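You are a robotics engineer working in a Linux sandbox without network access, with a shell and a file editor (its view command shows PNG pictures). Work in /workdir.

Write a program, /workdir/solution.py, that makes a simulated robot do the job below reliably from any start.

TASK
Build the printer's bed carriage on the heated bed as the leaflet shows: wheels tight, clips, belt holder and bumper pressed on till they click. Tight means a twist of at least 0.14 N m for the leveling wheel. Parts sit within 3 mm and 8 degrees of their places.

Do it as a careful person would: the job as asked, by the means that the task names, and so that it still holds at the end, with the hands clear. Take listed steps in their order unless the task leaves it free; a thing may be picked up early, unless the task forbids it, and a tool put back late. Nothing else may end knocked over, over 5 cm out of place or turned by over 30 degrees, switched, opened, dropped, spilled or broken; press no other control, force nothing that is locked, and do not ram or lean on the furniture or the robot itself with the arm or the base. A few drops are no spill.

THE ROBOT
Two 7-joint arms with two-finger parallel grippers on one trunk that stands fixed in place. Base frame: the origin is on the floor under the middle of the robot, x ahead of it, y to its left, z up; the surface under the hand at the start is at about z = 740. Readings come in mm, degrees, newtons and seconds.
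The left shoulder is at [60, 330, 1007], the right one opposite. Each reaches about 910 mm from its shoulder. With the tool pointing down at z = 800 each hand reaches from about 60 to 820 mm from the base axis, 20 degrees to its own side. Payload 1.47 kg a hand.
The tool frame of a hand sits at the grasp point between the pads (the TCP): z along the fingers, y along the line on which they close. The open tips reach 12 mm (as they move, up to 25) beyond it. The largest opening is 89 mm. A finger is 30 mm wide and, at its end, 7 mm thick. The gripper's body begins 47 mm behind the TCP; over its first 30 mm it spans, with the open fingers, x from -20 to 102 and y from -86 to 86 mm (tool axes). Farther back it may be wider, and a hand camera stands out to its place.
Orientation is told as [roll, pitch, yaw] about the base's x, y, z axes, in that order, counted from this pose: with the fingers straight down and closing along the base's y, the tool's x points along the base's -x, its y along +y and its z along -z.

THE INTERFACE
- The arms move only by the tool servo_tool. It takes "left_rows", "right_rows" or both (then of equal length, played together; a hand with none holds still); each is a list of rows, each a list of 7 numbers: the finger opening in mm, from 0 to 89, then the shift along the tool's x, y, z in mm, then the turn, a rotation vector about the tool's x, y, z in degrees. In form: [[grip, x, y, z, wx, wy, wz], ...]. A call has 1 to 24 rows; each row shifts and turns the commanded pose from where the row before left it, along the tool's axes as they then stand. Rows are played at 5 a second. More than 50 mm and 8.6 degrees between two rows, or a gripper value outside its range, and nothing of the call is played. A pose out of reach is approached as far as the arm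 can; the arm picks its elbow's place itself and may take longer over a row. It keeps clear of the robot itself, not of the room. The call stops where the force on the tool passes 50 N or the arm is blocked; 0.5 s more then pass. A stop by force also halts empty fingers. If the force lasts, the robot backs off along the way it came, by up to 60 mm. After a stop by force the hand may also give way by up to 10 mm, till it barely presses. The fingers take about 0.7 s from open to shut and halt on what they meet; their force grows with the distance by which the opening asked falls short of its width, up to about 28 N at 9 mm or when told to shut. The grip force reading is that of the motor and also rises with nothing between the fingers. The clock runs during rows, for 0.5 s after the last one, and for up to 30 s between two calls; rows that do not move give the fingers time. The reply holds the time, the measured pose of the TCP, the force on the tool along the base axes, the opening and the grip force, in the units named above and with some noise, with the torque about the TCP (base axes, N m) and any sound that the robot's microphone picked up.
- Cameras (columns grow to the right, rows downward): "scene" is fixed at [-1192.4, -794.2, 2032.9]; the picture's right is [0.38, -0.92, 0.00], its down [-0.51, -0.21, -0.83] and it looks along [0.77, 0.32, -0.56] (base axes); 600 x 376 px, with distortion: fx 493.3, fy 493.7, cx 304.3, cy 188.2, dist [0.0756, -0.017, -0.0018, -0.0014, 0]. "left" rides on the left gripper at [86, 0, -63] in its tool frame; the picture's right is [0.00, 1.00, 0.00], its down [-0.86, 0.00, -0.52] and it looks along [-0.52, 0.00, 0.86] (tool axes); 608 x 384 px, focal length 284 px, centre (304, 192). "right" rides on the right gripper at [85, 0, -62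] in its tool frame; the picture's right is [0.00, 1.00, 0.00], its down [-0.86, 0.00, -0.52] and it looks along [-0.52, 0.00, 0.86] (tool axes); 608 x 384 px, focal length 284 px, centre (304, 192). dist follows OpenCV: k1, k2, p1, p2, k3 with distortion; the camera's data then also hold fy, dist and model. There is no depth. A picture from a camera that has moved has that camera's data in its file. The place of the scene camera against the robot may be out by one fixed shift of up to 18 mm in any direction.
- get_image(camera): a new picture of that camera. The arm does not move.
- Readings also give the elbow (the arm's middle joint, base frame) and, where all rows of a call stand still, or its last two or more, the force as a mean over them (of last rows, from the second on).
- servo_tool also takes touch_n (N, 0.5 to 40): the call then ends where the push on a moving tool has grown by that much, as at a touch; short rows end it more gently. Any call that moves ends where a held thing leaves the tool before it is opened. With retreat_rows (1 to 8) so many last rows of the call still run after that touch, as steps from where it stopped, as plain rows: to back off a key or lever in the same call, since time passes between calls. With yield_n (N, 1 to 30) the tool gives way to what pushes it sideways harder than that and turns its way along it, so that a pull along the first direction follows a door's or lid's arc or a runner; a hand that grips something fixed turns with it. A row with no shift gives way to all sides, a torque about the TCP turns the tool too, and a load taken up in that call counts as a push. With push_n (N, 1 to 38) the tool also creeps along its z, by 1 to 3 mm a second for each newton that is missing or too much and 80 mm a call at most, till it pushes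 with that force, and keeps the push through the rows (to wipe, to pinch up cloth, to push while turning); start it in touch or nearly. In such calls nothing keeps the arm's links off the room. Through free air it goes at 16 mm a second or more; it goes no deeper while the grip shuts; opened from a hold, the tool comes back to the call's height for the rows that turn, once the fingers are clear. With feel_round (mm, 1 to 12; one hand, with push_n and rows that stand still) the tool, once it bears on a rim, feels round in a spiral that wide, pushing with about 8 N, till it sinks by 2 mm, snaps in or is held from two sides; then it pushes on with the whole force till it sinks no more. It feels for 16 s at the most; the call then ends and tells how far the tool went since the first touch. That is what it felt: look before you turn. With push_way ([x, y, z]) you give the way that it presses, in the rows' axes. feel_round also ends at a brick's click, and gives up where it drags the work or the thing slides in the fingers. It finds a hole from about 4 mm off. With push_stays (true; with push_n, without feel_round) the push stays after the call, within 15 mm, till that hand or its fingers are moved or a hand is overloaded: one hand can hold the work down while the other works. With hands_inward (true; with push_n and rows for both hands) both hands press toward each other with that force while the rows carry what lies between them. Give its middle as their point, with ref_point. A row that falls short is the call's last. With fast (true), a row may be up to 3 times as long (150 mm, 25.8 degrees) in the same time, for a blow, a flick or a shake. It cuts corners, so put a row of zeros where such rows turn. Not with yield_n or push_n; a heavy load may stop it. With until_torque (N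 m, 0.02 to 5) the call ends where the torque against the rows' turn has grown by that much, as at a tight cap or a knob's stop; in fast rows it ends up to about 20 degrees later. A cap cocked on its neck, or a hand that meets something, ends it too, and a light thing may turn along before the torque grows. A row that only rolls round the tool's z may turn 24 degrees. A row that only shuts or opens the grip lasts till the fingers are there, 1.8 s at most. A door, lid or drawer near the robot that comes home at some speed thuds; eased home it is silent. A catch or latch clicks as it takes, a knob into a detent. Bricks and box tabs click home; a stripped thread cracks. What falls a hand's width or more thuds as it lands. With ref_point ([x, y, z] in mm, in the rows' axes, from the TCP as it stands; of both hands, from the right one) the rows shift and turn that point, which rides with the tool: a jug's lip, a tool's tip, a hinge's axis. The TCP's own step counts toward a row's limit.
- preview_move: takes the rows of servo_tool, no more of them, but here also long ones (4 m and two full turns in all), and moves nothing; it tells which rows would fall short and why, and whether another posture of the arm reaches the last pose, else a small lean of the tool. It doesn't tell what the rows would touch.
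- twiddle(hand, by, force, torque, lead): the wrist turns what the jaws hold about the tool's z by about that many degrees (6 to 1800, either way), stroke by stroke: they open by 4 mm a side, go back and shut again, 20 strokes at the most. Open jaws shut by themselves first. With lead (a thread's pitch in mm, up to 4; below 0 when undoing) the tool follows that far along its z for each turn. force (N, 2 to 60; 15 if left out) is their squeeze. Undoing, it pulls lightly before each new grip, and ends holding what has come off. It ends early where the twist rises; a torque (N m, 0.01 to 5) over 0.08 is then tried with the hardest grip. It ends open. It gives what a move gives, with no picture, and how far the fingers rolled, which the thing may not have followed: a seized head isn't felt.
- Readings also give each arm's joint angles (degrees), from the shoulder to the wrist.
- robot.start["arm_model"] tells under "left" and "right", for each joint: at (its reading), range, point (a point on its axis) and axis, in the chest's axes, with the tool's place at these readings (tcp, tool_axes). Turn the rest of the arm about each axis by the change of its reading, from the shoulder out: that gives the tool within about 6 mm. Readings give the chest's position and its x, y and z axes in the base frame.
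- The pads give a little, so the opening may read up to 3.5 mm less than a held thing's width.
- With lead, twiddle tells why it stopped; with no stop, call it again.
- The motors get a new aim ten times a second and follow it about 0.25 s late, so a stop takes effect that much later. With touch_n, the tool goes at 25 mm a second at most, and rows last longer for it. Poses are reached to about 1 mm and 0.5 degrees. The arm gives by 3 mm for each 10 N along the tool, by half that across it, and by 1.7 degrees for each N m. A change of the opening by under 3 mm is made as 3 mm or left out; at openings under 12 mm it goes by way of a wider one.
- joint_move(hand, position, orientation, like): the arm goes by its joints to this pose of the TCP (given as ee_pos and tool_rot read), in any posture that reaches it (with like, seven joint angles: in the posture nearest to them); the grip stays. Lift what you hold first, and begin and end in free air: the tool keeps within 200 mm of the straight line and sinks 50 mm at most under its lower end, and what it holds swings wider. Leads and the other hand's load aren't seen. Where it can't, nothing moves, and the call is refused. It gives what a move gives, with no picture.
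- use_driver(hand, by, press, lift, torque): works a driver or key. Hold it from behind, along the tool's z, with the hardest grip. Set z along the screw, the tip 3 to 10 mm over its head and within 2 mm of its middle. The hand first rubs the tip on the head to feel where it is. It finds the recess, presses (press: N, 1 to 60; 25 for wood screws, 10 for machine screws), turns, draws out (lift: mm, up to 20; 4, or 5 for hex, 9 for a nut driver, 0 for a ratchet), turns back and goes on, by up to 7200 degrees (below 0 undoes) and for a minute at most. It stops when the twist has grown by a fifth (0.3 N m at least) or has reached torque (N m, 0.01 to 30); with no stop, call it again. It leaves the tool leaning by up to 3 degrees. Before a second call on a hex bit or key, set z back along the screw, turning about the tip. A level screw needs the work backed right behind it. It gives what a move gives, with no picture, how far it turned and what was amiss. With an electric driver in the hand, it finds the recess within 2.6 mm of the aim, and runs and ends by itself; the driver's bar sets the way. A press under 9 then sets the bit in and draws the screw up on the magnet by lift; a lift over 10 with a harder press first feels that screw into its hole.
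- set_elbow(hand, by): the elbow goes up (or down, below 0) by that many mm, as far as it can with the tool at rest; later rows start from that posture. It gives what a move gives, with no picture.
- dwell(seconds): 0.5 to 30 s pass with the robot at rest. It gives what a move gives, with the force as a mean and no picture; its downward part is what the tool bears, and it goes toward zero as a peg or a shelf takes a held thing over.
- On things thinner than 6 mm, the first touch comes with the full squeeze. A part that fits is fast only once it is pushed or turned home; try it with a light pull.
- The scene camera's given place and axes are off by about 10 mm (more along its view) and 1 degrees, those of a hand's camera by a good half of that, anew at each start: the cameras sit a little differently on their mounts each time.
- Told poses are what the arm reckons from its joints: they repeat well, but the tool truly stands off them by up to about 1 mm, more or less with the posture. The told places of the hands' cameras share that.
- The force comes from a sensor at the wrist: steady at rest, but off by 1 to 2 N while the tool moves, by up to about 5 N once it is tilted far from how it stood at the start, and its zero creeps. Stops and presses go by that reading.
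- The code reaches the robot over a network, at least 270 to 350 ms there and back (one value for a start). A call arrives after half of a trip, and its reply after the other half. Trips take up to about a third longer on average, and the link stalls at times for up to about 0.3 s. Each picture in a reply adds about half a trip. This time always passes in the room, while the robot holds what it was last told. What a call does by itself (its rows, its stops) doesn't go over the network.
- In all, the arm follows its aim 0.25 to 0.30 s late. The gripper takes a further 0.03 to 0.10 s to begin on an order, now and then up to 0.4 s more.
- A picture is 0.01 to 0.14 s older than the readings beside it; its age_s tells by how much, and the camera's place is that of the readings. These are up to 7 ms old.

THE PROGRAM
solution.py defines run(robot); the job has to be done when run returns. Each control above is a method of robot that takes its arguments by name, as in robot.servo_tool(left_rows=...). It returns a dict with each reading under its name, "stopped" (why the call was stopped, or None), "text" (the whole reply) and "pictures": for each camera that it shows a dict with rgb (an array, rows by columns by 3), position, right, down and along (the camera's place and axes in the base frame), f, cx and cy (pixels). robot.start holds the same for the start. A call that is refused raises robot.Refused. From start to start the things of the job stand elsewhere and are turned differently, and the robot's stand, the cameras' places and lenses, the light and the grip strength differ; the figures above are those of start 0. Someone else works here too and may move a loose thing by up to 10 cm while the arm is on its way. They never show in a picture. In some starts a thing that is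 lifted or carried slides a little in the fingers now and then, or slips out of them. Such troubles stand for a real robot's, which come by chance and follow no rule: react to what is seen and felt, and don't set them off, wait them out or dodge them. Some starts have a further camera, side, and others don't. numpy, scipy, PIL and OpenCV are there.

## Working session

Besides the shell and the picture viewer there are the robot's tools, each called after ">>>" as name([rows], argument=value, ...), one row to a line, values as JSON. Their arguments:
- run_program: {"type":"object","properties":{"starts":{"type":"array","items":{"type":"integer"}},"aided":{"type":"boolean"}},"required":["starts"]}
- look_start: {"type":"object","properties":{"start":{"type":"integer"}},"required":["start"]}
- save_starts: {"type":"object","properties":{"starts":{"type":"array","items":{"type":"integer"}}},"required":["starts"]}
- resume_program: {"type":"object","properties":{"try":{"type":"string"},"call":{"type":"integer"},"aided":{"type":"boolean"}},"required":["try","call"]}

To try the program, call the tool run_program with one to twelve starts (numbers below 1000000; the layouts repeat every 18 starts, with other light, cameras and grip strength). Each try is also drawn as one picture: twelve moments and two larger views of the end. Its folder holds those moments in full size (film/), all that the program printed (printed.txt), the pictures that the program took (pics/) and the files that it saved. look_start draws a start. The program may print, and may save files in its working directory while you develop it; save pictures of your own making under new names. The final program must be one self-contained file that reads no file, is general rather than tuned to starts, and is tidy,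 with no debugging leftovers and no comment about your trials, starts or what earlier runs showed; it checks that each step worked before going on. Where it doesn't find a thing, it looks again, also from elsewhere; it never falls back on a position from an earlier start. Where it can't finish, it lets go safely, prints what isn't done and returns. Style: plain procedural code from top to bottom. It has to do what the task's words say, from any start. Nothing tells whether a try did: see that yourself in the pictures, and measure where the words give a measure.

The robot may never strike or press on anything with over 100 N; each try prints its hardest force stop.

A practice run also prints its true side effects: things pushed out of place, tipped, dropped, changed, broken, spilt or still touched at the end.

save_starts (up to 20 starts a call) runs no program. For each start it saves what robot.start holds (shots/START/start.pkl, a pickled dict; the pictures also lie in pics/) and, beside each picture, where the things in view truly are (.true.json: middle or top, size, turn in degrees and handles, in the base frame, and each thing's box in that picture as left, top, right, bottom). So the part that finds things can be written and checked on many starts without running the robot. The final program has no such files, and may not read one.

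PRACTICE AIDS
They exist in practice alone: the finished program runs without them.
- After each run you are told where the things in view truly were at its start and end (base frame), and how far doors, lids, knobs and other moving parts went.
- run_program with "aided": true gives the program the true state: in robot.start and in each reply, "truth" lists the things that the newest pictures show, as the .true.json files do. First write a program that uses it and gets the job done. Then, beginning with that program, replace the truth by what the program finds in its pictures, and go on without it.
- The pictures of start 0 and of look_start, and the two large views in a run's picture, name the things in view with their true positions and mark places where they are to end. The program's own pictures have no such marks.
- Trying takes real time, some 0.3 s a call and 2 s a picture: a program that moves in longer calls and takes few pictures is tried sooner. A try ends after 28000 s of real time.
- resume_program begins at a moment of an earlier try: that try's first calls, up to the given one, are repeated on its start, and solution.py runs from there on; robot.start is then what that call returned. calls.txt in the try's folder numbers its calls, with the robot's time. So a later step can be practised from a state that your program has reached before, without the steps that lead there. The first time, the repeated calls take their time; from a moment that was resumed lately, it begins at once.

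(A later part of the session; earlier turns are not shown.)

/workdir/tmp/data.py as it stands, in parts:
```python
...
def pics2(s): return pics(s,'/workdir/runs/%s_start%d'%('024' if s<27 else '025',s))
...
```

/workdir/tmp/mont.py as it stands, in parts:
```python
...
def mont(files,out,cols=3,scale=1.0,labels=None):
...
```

```bash
cd /workdir && cat src/a_geom.py src/b_model.py src/c_shapes.py
```

```text
"""Build the printer's bed carriage as the leaflet shows.

Lengths are in mm and angles in degrees. A pose is a 4 x 4 matrix. Every thing
has a model of convex bodies, which is fitted to the edges in the pictures of
the hand cameras.
"""
import itertools

import cv2
import numpy as np
from scipy.ndimage import maximum_filter1d
from scipy.optimize import least_squares
from scipy.spatial import ConvexHull
from scipy.spatial.transform import Rotation

HANDS = ("left", "right")
TABLE = 740.0
UP = np.array([0.0, 0.0, 1.0])


# ---------------------------------------------------------------- poses

def pose(shift=(0, 0, 0), turn=(0, 0, 0)):
    matrix = np.eye(4)
    matrix[:3, :3] = Rotation.from_rotvec(np.radians(turn)).as_matrix()
    matrix[:3, 3] = shift
    return matrix


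def level(x, y, z, yaw=0.0):
    return pose((x, y, z), (0, 0, yaw))


def shifted(matrix, shift):
    return pose(shift) @ matrix


def raised(matrix, height):
    return shifted(matrix, (0, 0, height))


def inverse(matrix):
    return np.linalg.inv(matrix)


def carry(matrix, points):
    return np.asarray(points, float) @ matrix[:3, :3].T + matrix[:3, 3]


def turn_of(matrix):
    return Rotation.from_matrix(matrix[:3, :3]).as_rotvec(degrees=True)


def turn_between(one, other):
    """The smallest turn that takes one direction to the other."""
    axis = np.cross(one, other)
    angle = np.degrees(np.arctan2(length(axis), np.dot(one, other)))
    return angle * (axis / length(axis) if length(axis) > 1e-9 else heading(0))


def bearing_of(vector):
    return float(np.degrees(np.arctan2(vector[1], vector[0])))


def heading(angle):
    return np.array([np.cos(np.radians(angle)), np.sin(np.radians(angle)), 0.0])


def wrap(angle, period=360.0):
    return (angle + period / 2) % period - period / 2


def length(vector):
    return float(np.linalg.norm(vector))


def flat_gap(one, other):
    return length(one[:2, 3] - other[:2, 3])


def nudged(matrix, change, axes):
    """The pose shifted, and turned about its own origin, along the given axes."""
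    result = pose(turn=axes @ change[3:]) @ matrix
    result[:3, 3] = matrix[:3, 3] + axes @ change[:3]
    return result


# ---------------------------------------------------------------- models

def body(points):
    """A convex body: corners, face planes, and edges with their two face normals."""
    points = np.asarray(points, float)
    hull = ConvexHull(points)
    normals = hull.equations[:, :3]
    edges = []
    for face, corners in enumerate(hull.simplices):
        for k, other in enumerate(hull.neighbors[face]):
            if other > face and normals[face] @ normals[other] < 0.9999:
                edges.append([*points[np.delete(corners, k)], normals[face], normals[other]])
    return {"points": points[hull.vertices], "edges": np.array(edges),
            "planes": np.unique(hull.equations.round(5), axis=0)}


def box(xs, ys, zs):
    return body(list(itertools.product(xs, ys, zs)))


def circle(x, y, z, radius, sides=24):
    return np.array([(x, y, z) + radius * heading(360 * k / sides) for k in range(sides)])


def lathe(x, y, profile, place=np.eye(4), sides=24):
    rings = [circle(x, y, z, radius, sides) for z, radius in profile]
    return body(carry(place, np.vstack(rings)))


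def line_mark(corners, normal=UP):
    """A closed line on a face, such as the rim of a hole."""
    corners = np.asarray(corners, float)
    ends = np.roll(corners, 1, axis=0)
    return np.array([[a, b, normal, normal] for a, b in zip(corners, ends)])


def square_mark(x0, x1, y0, y1, z):
    return line_mark([(x0, y0, z), (x1, y0, z), (x1, y1, z), (x0, y1, z)])


def model(bodies, marks=(), step=1.2):
    """Bodies and marks, with sample points along all their edges."""
    rows = []
    for a, b, one, other in np.vstack([each["edges"] for each in bodies] + list(marks)):
        span = length(b - a)
        count = max(1, round(span / step))
        sharp = one @ other < 0.8 or one @ other > 0.9999
        for k in range(count):
            rows.append([*(a + (b - a) * (k + 0.5) / count), *((b - a) / span), *one, *other, sharp])
    rows = np.array(rows)
    return {"bodies": bodies, "points": np.vstack([each["points"] for each in bodies]),
            "at": rows[:, :3], "way": rows[:, 3:6], "one": rows[:, 6:9], "other": rows[:, 9:12],
            "sharp": rows[:, 12] > 0}


SIDES = (-1, 1)
CORNERS = [(85, 85), (85, -85), (-85, -85), (-85, 85)]
SEATS = [(34.3, 42), (0, -42), (-34.3, 42)]
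BED_TOP = 749.0
SCREW_HEIGHT = 28.0
REST_HEIGHT = 24.0
ON_ITS_SIDE = pose((0, 0, 7.5), (0, 90, 0))


def both_sides(xs, ys, zs):
    return [box(xs, side * np.array(ys), zs) for side in SIDES]


def spacer_model(height):
    return model([lathe(0, 0, [(0, 8), (height, 8)])],
                 [line_mark(circle(0, 0, height, 2.4, 12)), line_mark(circle(0, 0, 0, 2.4, 12), -UP)])


def seat_bodies(x, y):
    bodies = [box((x - 15.7, x + 15.7), (y - 11.3, y + 11.3), (4, 9.5))]
    for along, across in itertools.product(SIDES, SIDES):
        bodies.append(box((x + along * 8.6, x + along * 15.7), (y + across * 11, y + across * 15), (4, 9.5)))
    return bodies


JIG_BLOCKS = [each for side in SIDES for xs, ys in itertools.permutations([(110.7, 124), (57.8, 102)])
              for each in both_sides(side * np.array(xs), ys, (-4, 2))]
SHAPES = {
    "cover": model([box((-9, 9), (-20, 8.5), (0, 3)), box((1, 21), (-45, -20), (0, 16))],
                   [line_mark(circle(0, 0, 3, 2.5, 12))], 1.5),
    "short spacer": spacer_model(15),
    "tall spacer": spacer_model(18),
    "wheel": model([lathe(0, 0, [(0, 18.8), (14, 18.8)], sides=40)],
                   [line_mark(circle(0, 0, 14, 2.0, 12))], 1.5),
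    "bearing": model([lathe(0, 0, [(-12, 7.5), (12, 7.5)], ON_ITS_SIDE)],
                     [line_mark(carry(ON_ITS_SIDE, circle(0, 0, 12 * end, 5.8, 16)), end * heading(0))
                      for end in SIDES]),
    "clip": model([box((-8, 8), (-15, 15), (18.5, 22))] + both_sides((-8, 8), (12, 15), (0, 18.5))),
    "bumper": model([lathe(0, 0, [(0, 8), (16, 8), (18, 6)])]),
    "holder": model([box((-9, 9), (-15, 15), (0, 10))] + both_sides((-9, 9), (1.3, 11), (10, 20))),
    "plate": model(
        [box(side * np.array([74, 96]), (-97, 97), (0, 4)) for side in SIDES]
        + both_sides((-74, 74), (27, 57), (0, 4)) + [box((-12.5, 12.5), (-27, 27), (0, 4))]
        + [each for seat in SEATS for each in seat_bodies(*seat)]
        + [lathe(0, 8 * side, [(4, 2), (9, 2)], sides=12) for side in SIDES]
        + [lathe(-85, 0, [(4, 2.5), (11.5, 2.5)], sides=12)],
        [line_mark(circle(x, y, 4, 2.75, 12)) for x, y in CORNERS], 2.0),
    "bed": model(
        [box((-124, 124), (-124, 124), (-9, -4)), box((-109.7, 109.7), (-109.7, 109.7), (-4, 0)),
         box((90.2, 102), (44.2, 61.8), (0, 7))] + JIG_BLOCKS
        + [lathe(x, y, [(0, 2), (SCREW_HEIGHT - 0.3, 2)], sides=12) for x, y in CORNERS], (), 3.0),
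    "rest": model([box(side * np.array([45, 66]), (-77, 77), (0, REST_HEIGHT)) for side in SIDES], (), 10.0),
    "rack": model([box((-22, 22), (-87, 87), (0, 8))], (), 10.0),
    "leaflet": model([box((0.65 * z - 15, 205), (-220, 220), (z - 15, z)) for z in range(15, 285, 15)], (), 200.0),
}
```

```bash
cd /workdir && cat src/d_fit.py src/e_arms.py
```

```text
# ---------------------------------------------------------------- fitting models to pictures

def project(picture, points):
    """Columns and rows of points that are given in the base frame."""
    local = carry(inverse(picture["camera"]), points)
    return picture["centre"] + picture["f"] * local[..., :2] / np.maximum(local[..., 2:], 1.0)


def onto_height(picture, pixels, z):
    """Where the rays through these pixels meet the level plane at z."""
    slopes = (np.asarray(pixels, float) - picture["centre"]) / picture["f"]
    rays = np.concatenate([slopes, np.ones_like(slopes[..., :1])], -1) @ picture["camera"][:3, :3].T
    eye = picture["camera"][:3, 3]
    return eye + rays * (z - eye[2]) / np.minimum(rays[..., 2:], -0.05)


def hidden(points, eye, bodies, margin):
    """Which points lie behind, or inside, bodies that are grown by the margin."""
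    result = np.zeros(len(points), bool)
    for each in bodies:
        planes = each["planes"]
        outside = points @ planes[:, :3].T + planes[:, 3] - margin
        rate = (eye - points) @ planes[:, :3].T
        crossing = -outside / np.where(np.abs(rate) < 1e-9, 1e-9, rate)
        enter = np.where(rate <= -1e-9, crossing, 0).max(1)
        leave = np.where(rate > -1e-9, crossing, 1).min(1)
        result |= enter < leave
    return result


def visible_edges(picture, shape, place):
    """Edge points of a model that the picture shows, and the edges' normals in it."""
    eye = picture["camera"][:3, 3]
    local_eye = carry(inverse(place), eye)
    sight = local_eye - shape["at"]
    one, other = (sight * shape["one"]).sum(1) > 0, (sight * shape["other"]).sum(1) > 0
    chosen = np.flatnonzero((one != other) | (shape["sharp"] & one & other))
    pixels = project(picture, carry(place, shape["at"][chosen]))
    limits = np.array(picture["rgb"].shape[1::-1]) - 5
    chosen = chosen[((pixels > 4) & (pixels < limits)).all(1)]
    chosen = chosen[~hidden(shape["at"][chosen], local_eye, shape["bodies"], -0.1)]
    for bodies, where in picture["blockers"]:
        back = inverse(where)
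        chosen = chosen[~hidden(carry(back @ place, shape["at"][chosen]), carry(back, eye), bodies, 0.8)]
    points = shape["at"][chosen]
    along = (project(picture, carry(place, points + 0.1 * shape["way"][chosen]))
             - project(picture, carry(place, points)))
    along /= np.linalg.norm(along, axis=1, keepdims=True) + 1e-12
    return points, along[:, ::-1] * [1, -1]


def edge_profiles(picture, pixels, normals, reach):
    """The colour gradient along each normal, every half pixel out to the reach."""
    steps = np.arange(-2 * reach - 1, 2 * reach + 2) / 2
    total = 0
    for aside in (-1, 0, 1):
        start = pixels + aside * normals[:, ::-1] * [1, -1]
        grid = (start[:, None] + steps[None, :, None] * normals[:, None]).astype(np.float32)
        total = total + cv2.remap(picture["smooth"], grid, None, cv2.INTER_CUBIC,
                                  borderMode=cv2.BORDER_REPLICATE)
    return np.linalg.norm(total[:, 2:] - total[:, :-2], axis=2) / 3


def nearest_edges(profiles, width):
    """Offset in pixels and strength of the likeliest edge in each profile."""
    offsets = (np.arange(profiles.shape[1]) - profiles.shape[1] // 2) / 2
    peaks = np.zeros_like(profiles)
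    inner = profiles[:, 1:-1]
    peaks[:, 1:-1] = inner * (inner >= profiles[:, :-2]) * (inner > profiles[:, 2:])
    strength = peaks ** 2 / (peaks ** 2 + 10.0 ** 2)
    best = (strength * np.exp(-0.5 * (offsets / width) ** 2)).argmax(1).clip(1, len(offsets) - 2)
    rows = np.arange(len(profiles))
    low, middle, high = (profiles[rows, best + k] for k in (-1, 0, 1))
    fine = (0.5 * (low - high) / np.minimum(low - 2 * middle + high, -1e-6)).clip(-0.5, 0.5)
    return offsets[best] + fine / 2, strength[rows, best]


def edge_rates(picture, points, normals, place, axes):
    """Pixels along the normals for each mm of shift and each degree of turn."""
    world = carry(place, points)
    pixels = project(picture, world)
    moves = [np.broadcast_to(axis, world.shape) for axis in axes.T]
    moves += [np.radians(np.cross(axis, world - place[:3, 3])) for axis in axes.T]
    rates = [((project(picture, world + 0.01 * move) - pixels) * normals).sum(1) * 100 for move in moves]
    return pixels, np.stack(rates, 1)


def search(picture, shape, place, spread, axes):
    """Of all poses within the spread, the one whose edges the picture bears out best."""
    points, normals = visible_edges(picture, shape, place)
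    if len(points) < 12:
        return place
    thin = slice(None, None, 1 + len(points) // 500)
    points, normals = points[thin], normals[thin]
    pixels, rates = edge_rates(picture, points, normals, place, axes)
    _, sizes, ways = np.linalg.svd(rates * spread / np.sqrt(len(points)), full_matrices=False)
    pitch = 0.7
    while np.prod(2 * np.floor(2.2 * sizes / pitch) + 1) > 12000:
        pitch *= 1.15
    counts = np.floor(2.2 * sizes / pitch)
    grid = np.array(list(itertools.product(*[np.arange(-n, n + 1) * pitch / max(size, 1e-9)
                                             for n, size in zip(counts, sizes)])))
    changes = grid @ ways * spread
    moves = (changes @ rates.T).astype(np.float32)
    reach = int(min(np.abs(moves).max(), 70)) + 2
    profiles = edge_profiles(picture, pixels, normals, reach)
    profiles = cv2.dilate(profiles, np.ones((1, 2 * int(pitch) + 1)))
    profiles = profiles / (profiles + 15.0)
    columns = (2 * (moves + reach) + 0.5).astype(np.int32).clip(0, 4 * reach)
    scores = profiles[np.arange(len(points)), columns].mean(1) - 0.004 * (grid ** 2).sum(1)
    return nudged(place, changes[scores.argmax()], axes)


def edge_terms(picture, shape, place, axes, width):
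    """Offsets to the edges in the picture, their weights, and their rates of change."""
    points, normals = visible_edges(picture, shape, place)
    if len(points) < 6:
        return np.zeros(0), np.zeros(0), np.zeros((0, 6))
    pixels, rates = edge_rates(picture, points, normals, place, axes)
    offsets, strength = nearest_edges(edge_profiles(picture, pixels, normals, int(2 * width) + 2), width)
    return offsets, strength / (1 + (offsets / (0.6 * width)) ** 2) ** 2, rates


def fit(pictures, shape, guess, spread, axes=np.eye(3), start=None):
    """The pose near the guess that fits the pictures, and the share of edges found.

    The spread tells how far the guess may be off: three shifts and three turns.
    """
    spread = np.maximum(np.array(spread, float), 1e-3)
    place = search(pictures[-1], shape, guess, spread, axes) if start is None else start
    share = 0.0
    for width in (2.5, 2.0, 1.5, 1.2, 1.0, 1.0):
        terms = [edge_terms(picture, shape, place, axes, width) for picture in pictures]
        offsets, weights, rates = (np.concatenate(column) for column in zip(*terms))
        if len(offsets) < 12:
            return place, 0.0
        so_far = np.concatenate([(place[:3, 3] - guess[:3, 3]) @ axes, turn_of(place @ inverse(guess)) @ axes])
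        normal = rates.T @ (rates * weights[:, None]) + np.diag(spread ** -2)
        place = nudged(place, np.linalg.solve(normal, rates.T @ (weights * offsets) - so_far / spread ** 2), axes)
        share = float((weights > 0.15).mean())
    return place, share




# ---------------------------------------------------------------- what stands where, and where a hand fits

SHOULDERS = {"left": np.array([60.0, 330.0, 1007.0]), "right": np.array([60.0, -330.0, 1007.0])}
UPPER_ARM, FOREARM, WRIST_OFFSET, HAND_LENGTH = 297.7, 351.2, 76.0, 247.0
FINGERS_DOWN = pose(turn=(180, 0, 0))
WIDE_OPEN = 89.0
FINGER = model([box((-15, 15), (0, 7), (-12, 0)), box((-15, 15), (0, 13), (-50, -12))], (), 3.0)
LINKAGE = model([body([(x, y, z) for x in (-10, 10) for y, z in ((0, -47), (13, -47), (46, -72), (30, -95))])],
                (), 12.0)
PALM = model([box((-25, 25), (-50, 50), (-90, -44)), box((-37, 37), (-48, 48), (-200, -90)),
              box((-56, -30), (-16, 16), (-118, -84)), box((76, 108), (-16, 16), (-98, -56))], (), 14.0)
MAP_CORNER, MAP_SIZE = np.array([0, -900]), (1300, 1800)
cell = {}


class Snag(Exception):
    """A step went wrong in a way that calls for a new look and a new try."""


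def new_thing(kind, place, state):
    thing = {"kind": kind, "shape": SHAPES.get(kind), "place": place, "state": state}
    cell["things"].append(thing)
    return thing


def forget(thing):
    cell["things"] = [other for other in cell["things"] if other is not thing]


def things_that_are(state, kind=None):
    return [thing for thing in cell["things"] if thing["state"] == state and kind in (None, thing["kind"])]


def middle_of(thing):
    points = thing["shape"]["points"]
    return carry(thing["place"], (points.min(0) + points.max(0)) / 2)


def height_map(margin, without=None):
    """The top of everything on the table, mm by mm, grown sideways by the margin."""
    heights = np.full(MAP_SIZE, TABLE, np.float32)
    solids = [carry(thing["place"], each["points"]) for thing in cell["things"] if thing is not without
              for each in thing["shape"]["bodies"]]
    for points in sorted(solids, key=lambda points: points[:, 2].max()):
        outline = cv2.convexHull(np.round(4 * (points[:, :2] - MAP_CORNER)[:, ::-1]).astype(np.int32))
        cv2.fillConvexPoly(heights, outline, points[:, 2].max(), shift=2)
        cv2.polylines(heights, [outline], True, points[:, 2].max(), int(2 * margin), shift=2)
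    return heights


def height_at(heights, points):
    cells = np.round(points[..., :2] - MAP_CORNER).astype(int).clip(0, np.array(MAP_SIZE) - 1)
    return heights[cells[..., 0], cells[..., 1]]


def headroom(heights, poses, points):
    """For each pose, how far the points that ride with it stay above the map."""
    world = points.astype(np.float32) @ poses[:, :3, :3].transpose(0, 2, 1) + poses[:, None, :3, 3]
    return (world[..., 2] - height_at(heights, world)).min(1)


def tip_reach(opening):
    """How far the finger tips stand beyond the TCP."""
    return 25.0 - 12.8 * ((opening - 18) / 71) ** 2


def on_both_fingers(points, opening):
    return np.vstack([(points + (0, opening / 2, tip_reach(opening))) * (1, side, 1) for side in SIDES])


def hand_points(opening):
    return np.vstack([PALM["at"], on_both_fingers(LINKAGE["at"], opening)])


def wrists_of(hand, poses):
    """The middle of the wrist, and the twist of the last joint, for each pose."""
    axis = poses[:, :3, 2]
    flange = poses[:, :3, 3] - HAND_LENGTH * axis
    away = (flange - SHOULDERS[hand]) * (1, 1, 0)
    away /= np.linalg.norm(away, axis=1, keepdims=True)
    away -= ((away * axis).sum(1) / (1 - axis[:, 2]))[:, None] * (axis - UP)
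    twists = np.arctan2((away * poses[:, :3, 1]).sum(1), (away * poses[:, :3, 0]).sum(1))
    return flange - WRIST_OFFSET * away, np.degrees(twists)


def arm_strain(hand, poses):
    """How awkward each pose, and the place above it, is for the arm: endless if out of reach."""
    wrists, twists = wrists_of(hand, poses)
    spans = [np.linalg.norm(wrists + lift * UP - SHOULDERS[hand], axis=1) for lift in (0, 50)]
    near, far = np.min(spans, 0), np.max(spans, 0)
    cost = (np.maximum(far - 620, 0) / 15 + np.maximum(210 - near, 0) / 30
            + np.maximum(np.abs(twists) - 100, 0) / 30 + np.abs(twists) / 500)
    return np.where((far < 644) & (near > 148) & (np.abs(twists) < 165) & (wrists[:, 0] > 90), cost, np.inf)


def clearance_maps(without=None):
    return {margin: height_map(margin, without) for margin in (1, 5, 10, 22)}


def strain(hand, poses, openings, maps):
    """The arm's strain plus a cost for passing close to things: endless where the hand does not fit."""
    cost = arm_strain(hand, poses)
    chosen = np.flatnonzero(np.isfinite(cost))
    poses = poses[chosen]
    fingers = np.vstack([on_both_fingers(FINGER["at"], opening) for opening in openings])
    bulk = hand_points(max(openings))
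    wrists = wrists_of(hand, poses)[0]
    fits = ((headroom(maps[1], poses, fingers) > 0.8) & (headroom(maps[10], poses, bulk) > 7)
            & (wrists[:, 2] - height_at(maps[22], wrists) > 70))
    tight = 1.5 * (headroom(maps[5], poses, fingers) < 0.8) + 1.5 * (headroom(maps[22], poses, bulk) < 14)
    cost[chosen] += np.where(fits, tight, np.inf)
    return cost


# ---------------------------------------------------------------- moving the arms

def order(control, **arguments):
    cell["reply"] = getattr(cell["robot"], control)(**arguments)
    return cell["reply"]


def reading(hand, name):
    return cell["reply"][f"{hand}_{name}"]


def tool(hand):
    matrix = pose(reading(hand, "ee_pos"))
    turned = Rotation.from_euler("xyz", reading(hand, "tool_rot"), degrees=True).as_matrix()
    matrix[:3, :3] = turned @ np.diag([-1, 1, -1])
    return matrix


def hand_pose(position, side, lean=0.0):
    """The tool with its camera toward the bearing side; a lean above 0 lifts the camera."""
    return level(*position, side) @ pose(turn=(0, -lean, 0)) @ FINGERS_DOWN


def sign_of(hand):
    return float(np.sign(SHOULDERS[hand][1]))


def outward(hand, position):
    return bearing_of(np.asarray(position)[:2] - SHOULDERS[hand][:2])


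def tilt_and_side(matrix):
    """The turn that tilts the tool from straight down, and its camera's bearing before that."""
    tilt = turn_between(-UP, matrix[:3, 2])
    return tilt, bearing_of(pose(turn=-tilt)[:3, :3] @ matrix[:3, 0])


def wrist_twist(hand, matrix):
    return float(wrists_of(hand, matrix[None])[1][0])


def line_between(start, goal, stride, spins=0):
    """Poses along the straight line, with so many whole turns added to the shortest one."""
    tilts, sides = zip(tilt_and_side(start), tilt_and_side(goal))
    swing = wrap(sides[1] - sides[0]) + 360 * spins
    way = goal[:3, 3] - start[:3, 3]
    count = int(max(length(way) / stride, (length(tilts[1] - tilts[0]) + abs(swing)) / 8.3)) + 1
    return [pose(start[:3, 3] + k * way, tilts[0] + k * (tilts[1] - tilts[0]))
            @ hand_pose((0, 0, 0), sides[0] + k * swing) for k in np.arange(1, count + 1) / count]


def play(hand, poses, grip=None, **options):
    """Send the hand through closely spaced poses; true if it got to the last."""
    if grip is not None:
        cell["grip"][hand] = float(np.clip(grip, 0, WIDE_OPEN))
    steps = [inverse(one) @ other for one, other in zip([cell["aim"][hand], *poses], poses)]
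    rows = [[float(value) for value in (cell["grip"][hand], *step[:3, 3], *turn_of(step))] for step in steps]
    for first in range(0, len(rows), 24):
        reply = order("servo_tool", **{f"{hand}_rows": rows[first:first + 24]}, **options)
        if reply["stopped"] or "out of reach" in reply["text"]:
            cell["aim"][hand] = tool(hand)
            return False
    cell["aim"][hand] = poses[-1]
    return True


def lines_through(start, goals, stride):
    poses = [start]
    for goal in goals:
        poses += line_between(poses[-1], goal, stride)
    return poses[1:]


def move(hand, *goals, stride=45.0, **options):
    return play(hand, lines_through(cell["aim"][hand], goals, stride), **options)


def set_grip(hand, opening):
    move(hand, cell["aim"][hand], grip=opening)


def settle(hand, goal, within=0.3, tries=3):
    """Correct the aim until the measured pose meets the goal."""
    for _ in range(tries):
        miss = inverse(tool(hand)) @ goal
        if flat_gap(tool(hand), goal) < within and length(miss[:3, 3]) < 4 * within:
            break
        move(hand, cell["aim"][hand] @ pose(0.8 * miss[:3, 3], 0.5 * turn_of(miss)))


def upright_posture(hand, matrix):
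    """Joint angles for a tool that points straight down, with the elbow up."""
    out = length(matrix[:2, 3] - SHOULDERS[hand][:2]) - WRIST_OFFSET
    up = matrix[2, 3] + HAND_LENGTH - SHOULDERS[hand][2]
    span, slope = np.hypot(out, up), np.degrees(np.arctan2(out, up))
    upper, fore = (np.degrees(np.arccos(np.clip((one ** 2 + span ** 2 - other ** 2) / (2 * one * span), -1, 1)))
                   for one, other in ((UPPER_ARM, FOREARM), (FOREARM, UPPER_ARM)))
    shoulder = slope - upper - 10.2
    elbow = slope + fore + 12.8 - shoulder
    return [float(angle) for angle in (-sign_of(hand) * outward(hand, matrix[:3, 3]), shoulder, 0, elbow, 0,
                                       180 - shoulder - elbow, sign_of(hand) * wrist_twist(hand, matrix))]


def straighten(hand, goal):
    """Turn the hand to the goal by the joints, which also puts the elbow up."""
    order("joint_move", hand=hand, position=goal[:3, 3].tolist(), like=upright_posture(hand, goal),
          orientation=[0.0, 0.0, float(wrap(bearing_of(goal[:3, 0]) + 180))])
    cell["aim"][hand] = tool(hand)


def calmed(matrix):
    """The pose with its tilt cut down to one at which the wrist spins safely."""
    tilt, side = tilt_and_side(matrix)
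    return pose(matrix[:3, 3], tilt * min(1, 35 / max(length(tilt), 1))) @ hand_pose((0, 0, 0), side)


def route(hand, goal):
    """Poses to the goal that spin the wrist within its range and pass low over all that is in the way."""
    start = cell["aim"][hand]
    twist = sign_of(hand) * reading(hand, "joint angles")[6]
    twist += wrap(wrist_twist(hand, start) - twist)
    swing = wrist_twist(hand, goal) - twist + outward(hand, goal[:3, 3]) - outward(hand, start[:3, 3])
    spins = round((swing - wrap(tilt_and_side(goal)[1] - tilt_and_side(start)[1])) / 360)
    poses = np.array([start, *line_between(start, calmed(start), 40),
                      *line_between(calmed(start), calmed(goal), 40, spins), *line_between(calmed(goal), goal, 40)])
    points = [hand_points(cell["grip"][hand]), on_both_fingers(FINGER["points"], reading(hand, "width"))]
    if cell["held"]:
        points.append(carry(cell["held"]["grasp"], cell["held"]["shape"]["at"][::5]))
    heights = np.maximum(height_map(25), TABLE + 18)
    offsets = wrists_of(hand, poses)[0] - SHOULDERS[hand]
    inner = np.sqrt(np.maximum(160 ** 2 - (offsets[:, :2] ** 2).sum(1), 0))
    rises = np.maximum(12 - headroom(heights, poses, np.vstack(points)), np.where(inner, inner - offsets[:, 2], 0))
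    rises = maximum_filter1d(np.maximum(rises, 0), 3)
    return lines_through(start, [raised(each, rise) for each, rise in zip(poses, rises)] + [goal], 48)


def follow(hand, goal, grip=None):
    if not play(hand, route(hand, goal), grip):
        raise Snag(f"the {hand} hand was stopped on its way")


def waypoint(hand, matrix):
    """An upright pose near this one, high, within easy reach and well short of the leaflet."""
    spot = np.array([*matrix[:2, 3], np.clip(matrix[2, 3], 900, 1000)])
    for leaflet in things_that_are("fixed", "leaflet"):
        spot -= max(0, carry(inverse(leaflet["place"]), spot)[0] + 90) * leaflet["place"][:3, 0]
    away = outward(hand, spot)
    spot[:2] = (SHOULDERS[hand] + np.clip(length((spot - SHOULDERS[hand])[:2]), 280, 600) * heading(away))[:2]
    return hand_pose(spot, away + np.clip(wrist_twist(hand, matrix), -150, 150))


def go_empty(hand, goal, grip):
    """Take an empty hand to a pose; on a long way, or if the elbow has wandered, by the joints."""
    misfit = np.abs(np.array(reading(hand, "joint angles")) - upright_posture(hand, waypoint(hand, goal)))
    if misfit[[0, 2]].max() > 45 or misfit[6] > 120:
        follow(hand, waypoint(hand, cell["aim"][hand]))
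        straighten(hand, waypoint(hand, goal))
    follow(hand, goal, grip)


def parking(hand):
    return hand_pose((300, sign_of(hand) * 560, 1000), sign_of(hand) * 45)


def park(hand):
    if flat_gap(tool(hand), parking(hand)) > 20:
        go_empty(hand, parking(hand), WIDE_OPEN)


def travel(hand, goal, grip):
    """Take an empty hand to a pose in free air, with the other one out of its way."""
    park(HANDS[hand == "left"])
    go_empty(hand, goal, grip)
```

```bash
cd /workdir && cat src/f_look.py src/g_find.py tmp/p11.py tmp/probelib.py tmp/dev.py tmp/data.py tmp/mont.py probe.sh
```

```text
# ---------------------------------------------------------------- taking pictures

def take_picture(hand):
    shot = cell["robot"].get_image(camera=hand)["pictures"][hand]
    rgb = np.asarray(shot["rgb"])
    opening = reading(hand, "width")
    fingers = both_sides((-15, 15), (opening / 2, opening / 2 + 14), (-60, tip_reach(opening)))
    return {"rgb": rgb, "smooth": cv2.GaussianBlur(rgb.astype(np.float32), (0, 0), 0.6), "f": shot["f"],
            "centre": np.array([shot["cx"], shot["cy"]]) - 0.5, "hand": hand, "tool": tool(hand),
            "camera": tool(hand) @ cell["mount"][hand], "blockers": [(fingers, tool(hand))]}


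def told_mount(hand):
    shot = cell["robot"].start["pictures"][hand]
    camera = pose(shot["position"])
    camera[:3, :3] = Rotation.from_matrix(np.array([shot["right"], shot["down"], shot["along"]]).T).as_matrix()
    return inverse(tool(hand)) @ camera


def viewpoint(hand, target, distance, side, lean):
    """The tool's pose from which its camera looks straight at the target."""
    turned = hand_pose((0, 0, 0), side, lean)
    return shifted(turned, np.asarray(target) - carry(turned @ cell["mount"][hand], (0, 0, distance)))


def nearer_hand(position):
    return "left" if position[1] > 0 else "right"


def look_at(hand, target, distance, twist=0, lean=40):
    """A picture of the target from the free place that is nearest to the one asked for."""
    options = np.array(list(itertools.product(range(-135, 136, 15), range(-10, 61, 10))))
    poses = np.array([viewpoint(hand, target, distance, outward(hand, target) + option[0], option[1])
                      for option in options])
    costs = strain(hand, poses, [WIDE_OPEN], clearance_maps()) + np.abs(options - (twist, lean)) @ (0.05, 0.1)
    if np.isinf(costs.min()):
        raise Snag("no place to look from")
    travel(hand, poses[costs.argmin()], WIDE_OPEN)
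    return take_picture(hand)


def mount_misses(change, mount, bed, sightings):
    """How far the bed's marks fall from where they were seen, with mount and bed changed."""
    mount = mount @ pose(change[:3], change[3:6])
    bed = bed @ level(*change[6:])
    misses = [(project(dict(picture, camera=picture["tool"] @ mount), carry(bed, marks)) - pixels).ravel()
              for picture, marks, pixels in sightings]
    return np.concatenate(misses + [change[:3] / 10, change[3:6], [(bed[2, 3] - BED_TOP) / 0.3]])


def calibrate(pictures, mount, bed):
    """The camera's true mount and the bed's pose, from several pictures of the bed."""
    marks = np.array(list(itertools.product((-100, 0, 100), (-100, 0, 100), [0])), float)
    for spread in ((8, 8, 8, 0.5, 0.5, 1), (2, 2, 2, 0.3, 0.3, 0.4), (1, 1, 1, 0.2, 0.2, 0.2)):
        sightings = []
        for picture in pictures:
            picture["camera"] = picture["tool"] @ mount
            place, share = fit([picture], SHAPES["bed"], bed, spread)
            pixels = project(picture, carry(place, marks))
            inside = (np.abs(pixels - picture["centre"]) < picture["centre"] + 30).all(1)
            if share > 0.4:
                sightings.append((picture, marks[inside], pixels[inside]))
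        solved = least_squares(mount_misses, np.zeros(10), loss="soft_l1", f_scale=0.5, args=(mount, bed, sightings))
        mount, bed = mount @ pose(solved.x[:3], solved.x[3:6]), bed @ level(*solved.x[6:])
    return mount, bed, len(sightings), np.sqrt(np.mean(solved.fun ** 2))


# ---------------------------------------------------------------- finding the large things

VIEW_STEP = 2.5
VIEW_GRID = np.stack(np.meshgrid(np.arange(150, 1150, VIEW_STEP), np.arange(-800, 800, VIEW_STEP), [0.0],
                                 indexing="ij"), -1)[:, :, 0]


def ramp(values, start, end):
    return np.clip((values - start) / (end - start), 0, 1)


def log_colours(picture):
    """Red over green, green over blue, and green, all as logarithms."""
    red, green, blue = np.log(picture["smooth"] + 6).transpose(2, 0, 1)
    return np.stack([red - green, green - blue, green], -1)


def wood_colour(picture):
    colours = log_colours(picture).reshape(-1, 3)
    return np.median(colours[(colours > (0.03, 0.2, 4.2)).all(1)], 0)


def large_colour(picture, name):
    """How well each pixel has the colour of a large thing, judged against the table's wood."""
    red, yellow, light = (log_colours(picture) - wood_colour(picture)).transpose(2, 0, 1)
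    return {"green": ramp(red, -0.3, -0.45) * ramp(yellow, -0.2, -0.05) * ramp(light, -1.8, -1.4),
            "blue": ramp(red, -0.3, -0.45) * ramp(yellow, -0.5, -0.7) * ramp(light, -2.2, -1.8),
            "white": ramp(yellow, -0.15, -0.22) * ramp(light, -0.25, 0),
            "beech": ramp(red - 0.55 * yellow, 0.02, 0.06) * ramp(red, 0.3, 0.2) * ramp(light, -1, -0.7),
            "dark": ramp(red, -0.05, -0.1) * ramp(light, -0.5, -0.7)}[name]


def paint(mask, outlines, value):
    for outline in outlines:
        cv2.fillConvexPoly(mask, cv2.convexHull(np.round(8 * outline.clip(-4000, 4000)).astype(np.int32)),
                           value, shift=3)
    return mask


def outlines_in(picture, bodies, place):
    return [project(picture, carry(place, each["points"])) for each in bodies]


def open_pixels(picture):
    """A mask of the pixels that the fingers leave free."""
    return paint(np.ones(picture["rgb"].shape[:2], np.float32), outlines_in(picture, *picture["blockers"][0]), 0)


def top_view(pictures, colour, z):
    """How much of this colour the pictures show on the level plane at z."""
    total = count = 0
    for picture in pictures:
        pixels, free = project(picture, VIEW_GRID + z * UP).astype(np.float32), open_pixels(picture)
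        total = total + cv2.remap(large_colour(picture, colour) * free, pixels, None, cv2.INTER_LINEAR)
        count = count + cv2.remap(free, pixels, None, cv2.INTER_LINEAR)
    return total / np.maximum(count, 1)


def stencil(bodies, yaw):
    outlines = [carry(level(0, 0, 0, yaw), each["points"])[:, 1::-1] / VIEW_STEP + 105 for each in bodies]
    mask = paint(np.zeros((211, 211), np.float32), outlines, 1)
    return mask / mask.sum()


def locate(view, coloured, around, yaws, z):
    """The pose at which the coloured bodies stand out most from their surroundings, and by how much."""
    best = (-1.0, None)
    for yaw in yaws:
        scores = cv2.filter2D(view, -1, stencil(coloured, yaw) - stencil(around, yaw), borderType=cv2.BORDER_CONSTANT)
        if scores.max() > best[0]:
            best = (scores.max(), level(*VIEW_GRID.reshape(-1, 3)[scores.argmax(), :2], z, yaw))
    return best


def patch(x0, x1, y0, y1):
    return box((x0, x1), (y0, y1), (0, 1))


def find_bed(pictures):
    return locate(top_view(pictures, "green", BED_TOP + 2), JIG_BLOCKS, [patch(-100, 100, -100, 100)],
                  range(-30, 31, 3), BED_TOP)


def find_leaflet(pictures):
    around = [patch(-30, 0, -210, 210), patch(0, 30, -240, -210), patch(0, 30, 210, 240)]
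    return locate(top_view(pictures, "white", TABLE), [patch(0, 30, -210, 210)], around, range(-40, 41, 2), TABLE)


def find_rack(pictures):
    return locate(top_view(pictures, "beech", TABLE + 8), [patch(-20, 20, -85, 85)], [patch(-35, 35, -100, 100)],
                  range(-90, 90, 6), TABLE)


def find_plate(pictures, z):
    seats = [patch(x - 16, x + 16, y - 12, y + 12) for x, y in SEATS]
    return locate(top_view(pictures, "blue", z + 8), seats, [patch(-90, 90, -90, 90)], range(-180, 180, 5), z)


def find_bulky_things(pictures, bed):
    """Outlines of what else is large and dark behind the bed, such as the spool."""
    behind = carry(inverse(bed), VIEW_GRID)[..., 0] > 150
    mask = (behind & (top_view(pictures, "dark", TABLE) > 0.4)).astype(np.uint8)
    outlines = cv2.findContours(cv2.morphologyEx(mask, cv2.MORPH_OPEN, np.ones((27, 27))), cv2.RETR_EXTERNAL,
                                cv2.CHAIN_APPROX_SIMPLE)[0]
    return [VIEW_GRID[outline[:, 0, 1], outline[:, 0, 0]] for outline in outlines]
def run(robot):
    cell.update(robot=Spy(robot),reply=robot.start,things=[],held=None)
    cell.update(aim={h:tool(h) for h in HANDS},grip={h:WIDE_OPEN for h in HANDS},mount={h:told_mount(h) for h in HANDS})
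    for h in HANDS:
        move(h,shifted(tool(h),parking(h)[:3,3]-tool(h)[:3,3]));straighten(h,parking(h))
    W={h:look_at(h,(600,sign_of(h)*130,TABLE),360,sign_of(h)*20,50) for h in HANDS}
    bed=new_thing('bed',find_bed(W.values())[1],'fixed');lf=new_thing('leaflet',find_leaflet(W.values())[1],'fixed');new_thing('plate',find_plate(W.values(),764)[1],'loose')
    for h in HANDS[::-1]:
        s=sign_of(h);C=[W[h]];b=bed['place']
        for d,tw,le in((240,0,35),(220,120*s,25),(190,30*s,0),(230,-90*s,15)):
            C.append(look_at(h,carry(b,(-20,20*s,0)),d,tw,le));LOG[-1]['tag']='cal'
        for dx,dy in((-120,130),(130,130),(130,390),(-120,390)):
            C.append(look_at(h,carry(b,(dx,s*dy,-9)),270));LOG[-1]['tag']='survey'
        m,b,n,rms=calibrate(C[:7],cell['mount'][h],b);print(h,b[:3,3],'%.2f'%bearing_of(b[:3,0]),n,'%.2f'%rms)
        cell['mount'][h]=m;bed['place']=b
    for p in LOG: p['camera']=p['tool']@cell['mount'][p['hand']];p['bed']=bed['place']
    LOG[0]['truth']+=robot.start['truth']
    dump()


import pickle
LOG=[]
np.set_printoptions(precision=2,suppress=True,linewidth=170)
def say(h,tag=''):
    r=cell['reply']; print(tag,h[0],tool(h)[:3,3],r[h+'_tool_rot'],'F',r[h+'_wrist_force'],'T',r[h+'_torque'],'w',r[h+'_width'],'q',np.round(reading(h,'joint angles')),'t',r['clock'],'|',*[l[:150] for l in r['text'].split('\n') if not l.startswith(('left_','right_','chest','clock','head','left joints','right joints','stops so far'))])
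def dump(): pickle.dump(LOG,open('log.pkl','wb'))
class Spy:
    def __init__(s,r): s.r=r
    def __getattr__(s,k): return getattr(s.r,k)
    def get_image(s,**kw):
        r=s.r.get_image(**kw);cell['truth']=r.get('truth');return r
_take=take_picture
def take_picture(h):
    p=_take(h);LOG.append({k:v for k,v in p.items() if k!='smooth'}|{'truth':cell.get('truth'),'clock':cell['reply']['clock'],'q':reading(h,'joint angles')});return p
import glob,sys,pickle
exec(''.join(open(f).read() for f in sorted(glob.glob('/workdir/src/[a-y]_*.py'))))
from mont import mont
np.set_printoptions(precision=2,suppress=True,linewidth=170)
def conv(p):
    C=np.eye(4);C[:3,:3]=np.stack([p['right'],p['down'],p['along']],1);C[:3,3]=p['position']
    q=dict(p);q.update(camera=C,centre=np.array([303.5,191.5]),blockers=[],smooth=cv2.GaussianBlur(p['rgb'].astype(np.float32),(0,0),0.6))
    if 'tcp' in p:
        T=np.eye(4);T[:3,:3]=p['R'];T[:3,3]=p['tcp'];q['tool']=T
        w=p['w']/2;q['blockers']=[([box((-17,17),(s*(w-1),s*(w+14)),(-60,15 if w>40 else 26)) for s in (-1,1)],T)]
    return q
def overlay(p,shape,P,size=380,pad=6,c=None,r=None,dots=True):
    uv=project(p,carry(P,shape['points']));
    if c is None: c=(uv.min(0)+uv.max(0))/2;r=(uv.max(0)-uv.min(0)).max()/2+pad
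    k=size/2/r;M=np.array([[-k,0,size/2+k*c[0]],[0,-k,size/2+k*c[1]]])
    im=cv2.warpAffine(p['rgb'][:,:,::-1],M,(size,size),flags=cv2.INTER_CUBIC);im=np.clip(255*(im/255.)**0.75,0,255).astype('u1')
    pts,n=visible_edges(p,shape,P)
    if dots:
      for u in project(p,carry(P,pts)):
        q=M@[*u,1];cv2.circle(im,(int(q[0]*8),int(q[1]*8)),7,(255,255,0),-1,cv2.LINE_AA,3)
    return im
def report(pics,shape,P,minn=8):
    # least-squares offset of every flat face / radius from the edge residuals
    import collections
    rows=[];keys={}
    for p,PP in zip(pics,P if isinstance(P,list) else [P]*len(pics)):
        pts,nr=visible_edges(p,shape,PP)
        if len(pts)<5: continue
        px,rates=edge_rates(p,pts,nr,PP,PP[:3,:3]);off,st=nearest_edges(edge_profiles(p,px,nr,5),1.6)
        from scipy.spatial import cKDTree
        idx=cKDTree(shape['at']).query(pts)[1]
        for j,i in enumerate(idx):
            e={}
            for n in {tuple(shape['one'][i].round(3)),tuple(shape['other'][i].round(3))}:
                n=np.array(n);a=np.abs(n).argmax()
                k=('xyz'[a],round(pts[j][a],1)) if abs(n[a])>0.999 else ('r',)
                n=np.abs(n) if abs(n[a])>0.999 else n
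                e[keys.setdefault(k,len(keys))]=rates[j,:3]@n
            rows.append((e,off[j],st[j]))
    A=np.zeros((len(rows),len(keys)))
    for i,(e,_,_) in enumerate(rows):
        for k,v in e.items(): A[i,k]=v
    b=np.array([r[1] for r in rows]);w0=np.array([r[2] for r in rows]);x=np.zeros(len(keys))
    for it in range(10):
        w=w0/(1+((b-A@x)/0.7)**2);x=np.linalg.solve(A.T@(A*w[:,None])+3*np.eye(len(x)),A.T@(w*b))
    print('   ',' '.join('%s%s:%+.2f'%(k[0],k[1] if len(k)>1 else '',x[i]) for k,i in sorted(keys.items()) if (w*(A[:,i]!=0)).sum()>minn))
from dev import *
def rundir(s): return [d for d in glob.glob('/workdir/runs/0*_start%d'%s) if d.split('/')[-1][:3] in('019','020','021')][0]
def truth(s): return pickle.load(open(rundir(s)+'/truth.pkl','rb'))
def pics(s,d=None):
    L=pickle.load(open((d or rundir(s))+'/log.pkl','rb'))
    for p in L: p['smooth']=cv2.GaussianBlur(p['rgb'].astype(np.float32),(0,0),0.6)
    return L
def pics2(s): return pics(s,'/workdir/runs/%s_start%d'%('024' if s<27 else '025',s))
NAMES={'terminal cover':'cover','linear bearing':'bearing','leveling wheel':'wheel','bearing clip':'clip','belt holder':'holder','end bumper':'bumper','carriage plate':'plate','short spacer':'short spacer','tall spacer':'tall spacer'}
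def true_pose(t):
    k=NAMES[t['name']];x,y,_=t['centre'];yaw=t['yaw']
    if k=='cover': return level(x,y,740,yaw+90)@pose((-6,18,0))
    if k=='clip': return level(x,y,748,yaw+90)@pose(turn=(0,-90,0))@pose((0,0,-11))
    if k=='plate': return level(x,y,764,yaw+90)
    return level(x,y,740,yaw+90)
def true_things(s): return [(NAMES[t['name']],true_pose(t)) for t in truth(s%18) if t['name'] in NAMES]
import sys,cv2,numpy as np
def mont(files,out,cols=3,scale=1.0,labels=None):
    ims=[]
    for i,f in enumerate(files):
        im=cv2.imread(f) if isinstance(f,str) else f
        if im is None: im=np.zeros((384,608,3),np.uint8)
        im=cv2.resize(im,None,fx=scale,fy=scale,interpolation=cv2.INTER_CUBIC if scale>1 else cv2.INTER_AREA)
        t=labels[i] if labels else (f if isinstance(f,str) else str(i))
        cv2.putText(im,t[-40:],(3,14),0,0.45,(0,255,255),1)
        ims.append(im)
    h=max(i.shape[0] for i in ims);w=max(i.shape[1] for i in ims)
    rows=(len(ims)+cols-1)//cols
    M=np.zeros((rows*h,cols*w,3),np.uint8)
    for k,im in enumerate(ims):
        r,c=divmod(k,cols);M[r*h:r*h+im.shape[0],c*w:c*w+im.shape[1]]=im
    cv2.imwrite(out,M)
if __name__=='__main__':
    mont(sys.argv[4:],sys.argv[1],int(sys.argv[2]),float(sys.argv[3]))
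#!/bin/bash
cat src/[a-y]_*.py tmp/probelib.py "$1" > solution.py
```

View /workdir/start0/pics/000_left.png

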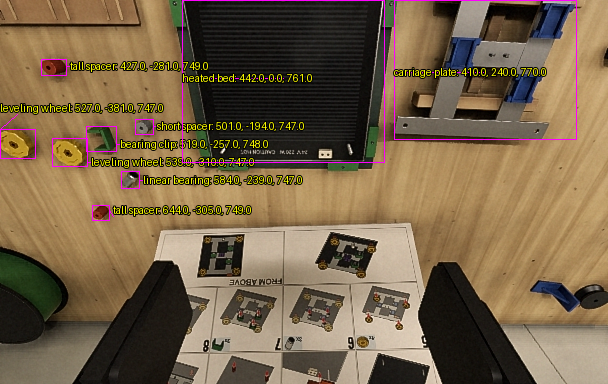

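```bash
cd /workdir/tmp && cat > v9.py <<'E'
from data import *
s=int(sys.argv[1])
L=pics2(s)
print(len(L),[(p['hand'][0],p.get('tag')) for p in L])
mont([p['rgb'][:,:,::-1].copy() for p in L if p.get('tag')=='survey'],'a.png',3,1.0)
E
python3 v9.py 20; cat p8.py | head -60
```

```text
18 [('l', None), ('r', None), ('r', 'cal'), ('r', 'cal'), ('r', 'cal'), ('r', 'cal'), ('r', 'survey'), ('r', 'survey'), ('r', 'survey'), ('r', 'survey'), ('l', 'cal'), ('l', 'cal'), ('l', 'cal'), ('l', 'cal'), ('l', 'survey'), ('l', 'survey'), ('l', 'survey'), ('l', 'survey')]
VERB=False
def tr(h,name):
    r=cell['robot'].get_image(camera=h);print('   truth',[ (t['centre'],t['yaw'],t['tilt']) for t in r['truth'] if name in t['name'] and t['centre'][2]>760])
def roll(h,by,g,dz=0,**kw):
    n=int(np.ceil(abs(by)/23));order('servo_tool',**{h+'_rows':[[g,0,0,0,0,0,0]]+[[g,0,0,dz/n,0,0,by/n]]*n},**kw)
def run(robot):
    init0(robot);h='right';cell['grip'][h]=0;bed=level(441.5,-.3,749);PL=bed@level(0,0,22)
    still(h,6,yield_n=1);say(h,'yield')
    set_grip(h,50);say(h,'open')
    roll(h,-100,50);say(h,'back');tr(h,'wheel')
    for k in range(12):
        roll(h,200,0,until_torque=0.1);st=cell['reply']['stopped'];say(h,'stroke')
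        if st: break
        if k<2: still(h,6,yield_n=1);say(h,'yield')
        roll(h,-200,50)
    tr(h,'wheel')
    if st:
      for t in range(24):
        order('servo_tool',right_rows=[[0,0,0,0,0,0,2 if t<12 else 5]]+[[0,0,0,0,0,0,0]]*2);print(reading(h,'tool_rot')[2],reading(h,'torque')[2],reading(h,'wrist_force'),reading(h,'width'),'crack' in cell['reply']['text'])
        if t%6==5: tr(h,'wheel')
        if 'crack' in cell['reply']['text']: break
    cell['aim'][h]=tool(h);set_grip(h,50);move(h,raised(tool(h),40));tr(h,'wheel')
    park(h);h='left'
    for n,P,G,w,T,d in(('bumper',level(264,46,740),hand_pose((0,0,29),-40),16,PL@level(-85,0,0),8),('holder',level(406,400,740,7),hand_pose((0,0,29),0),30,PL,6)):
        H,H2=grab(h,P,G,w,SHAPES[n],n,(2,2,.3,0,0,3*(n=='holder')))
        put(h,H,T,d,SHAPES[n],n,push=4,feel=0)
        if (tool(h)@H)[2,3]-T[2,3]>4: still(h,push_n=6,feel_round=4);say(h,'feel')
        for f in(10,15,20,25,30,38):
            still(h,6,push_n=f);say(h,'push%d'%f)
            if 'heard' in cell['reply']['text']: break
        set_grip(h,w+14);say(h,'open');move(h,raised(tool(h),50));pic(h,n+' done');tr(h,n)
    dump()
```

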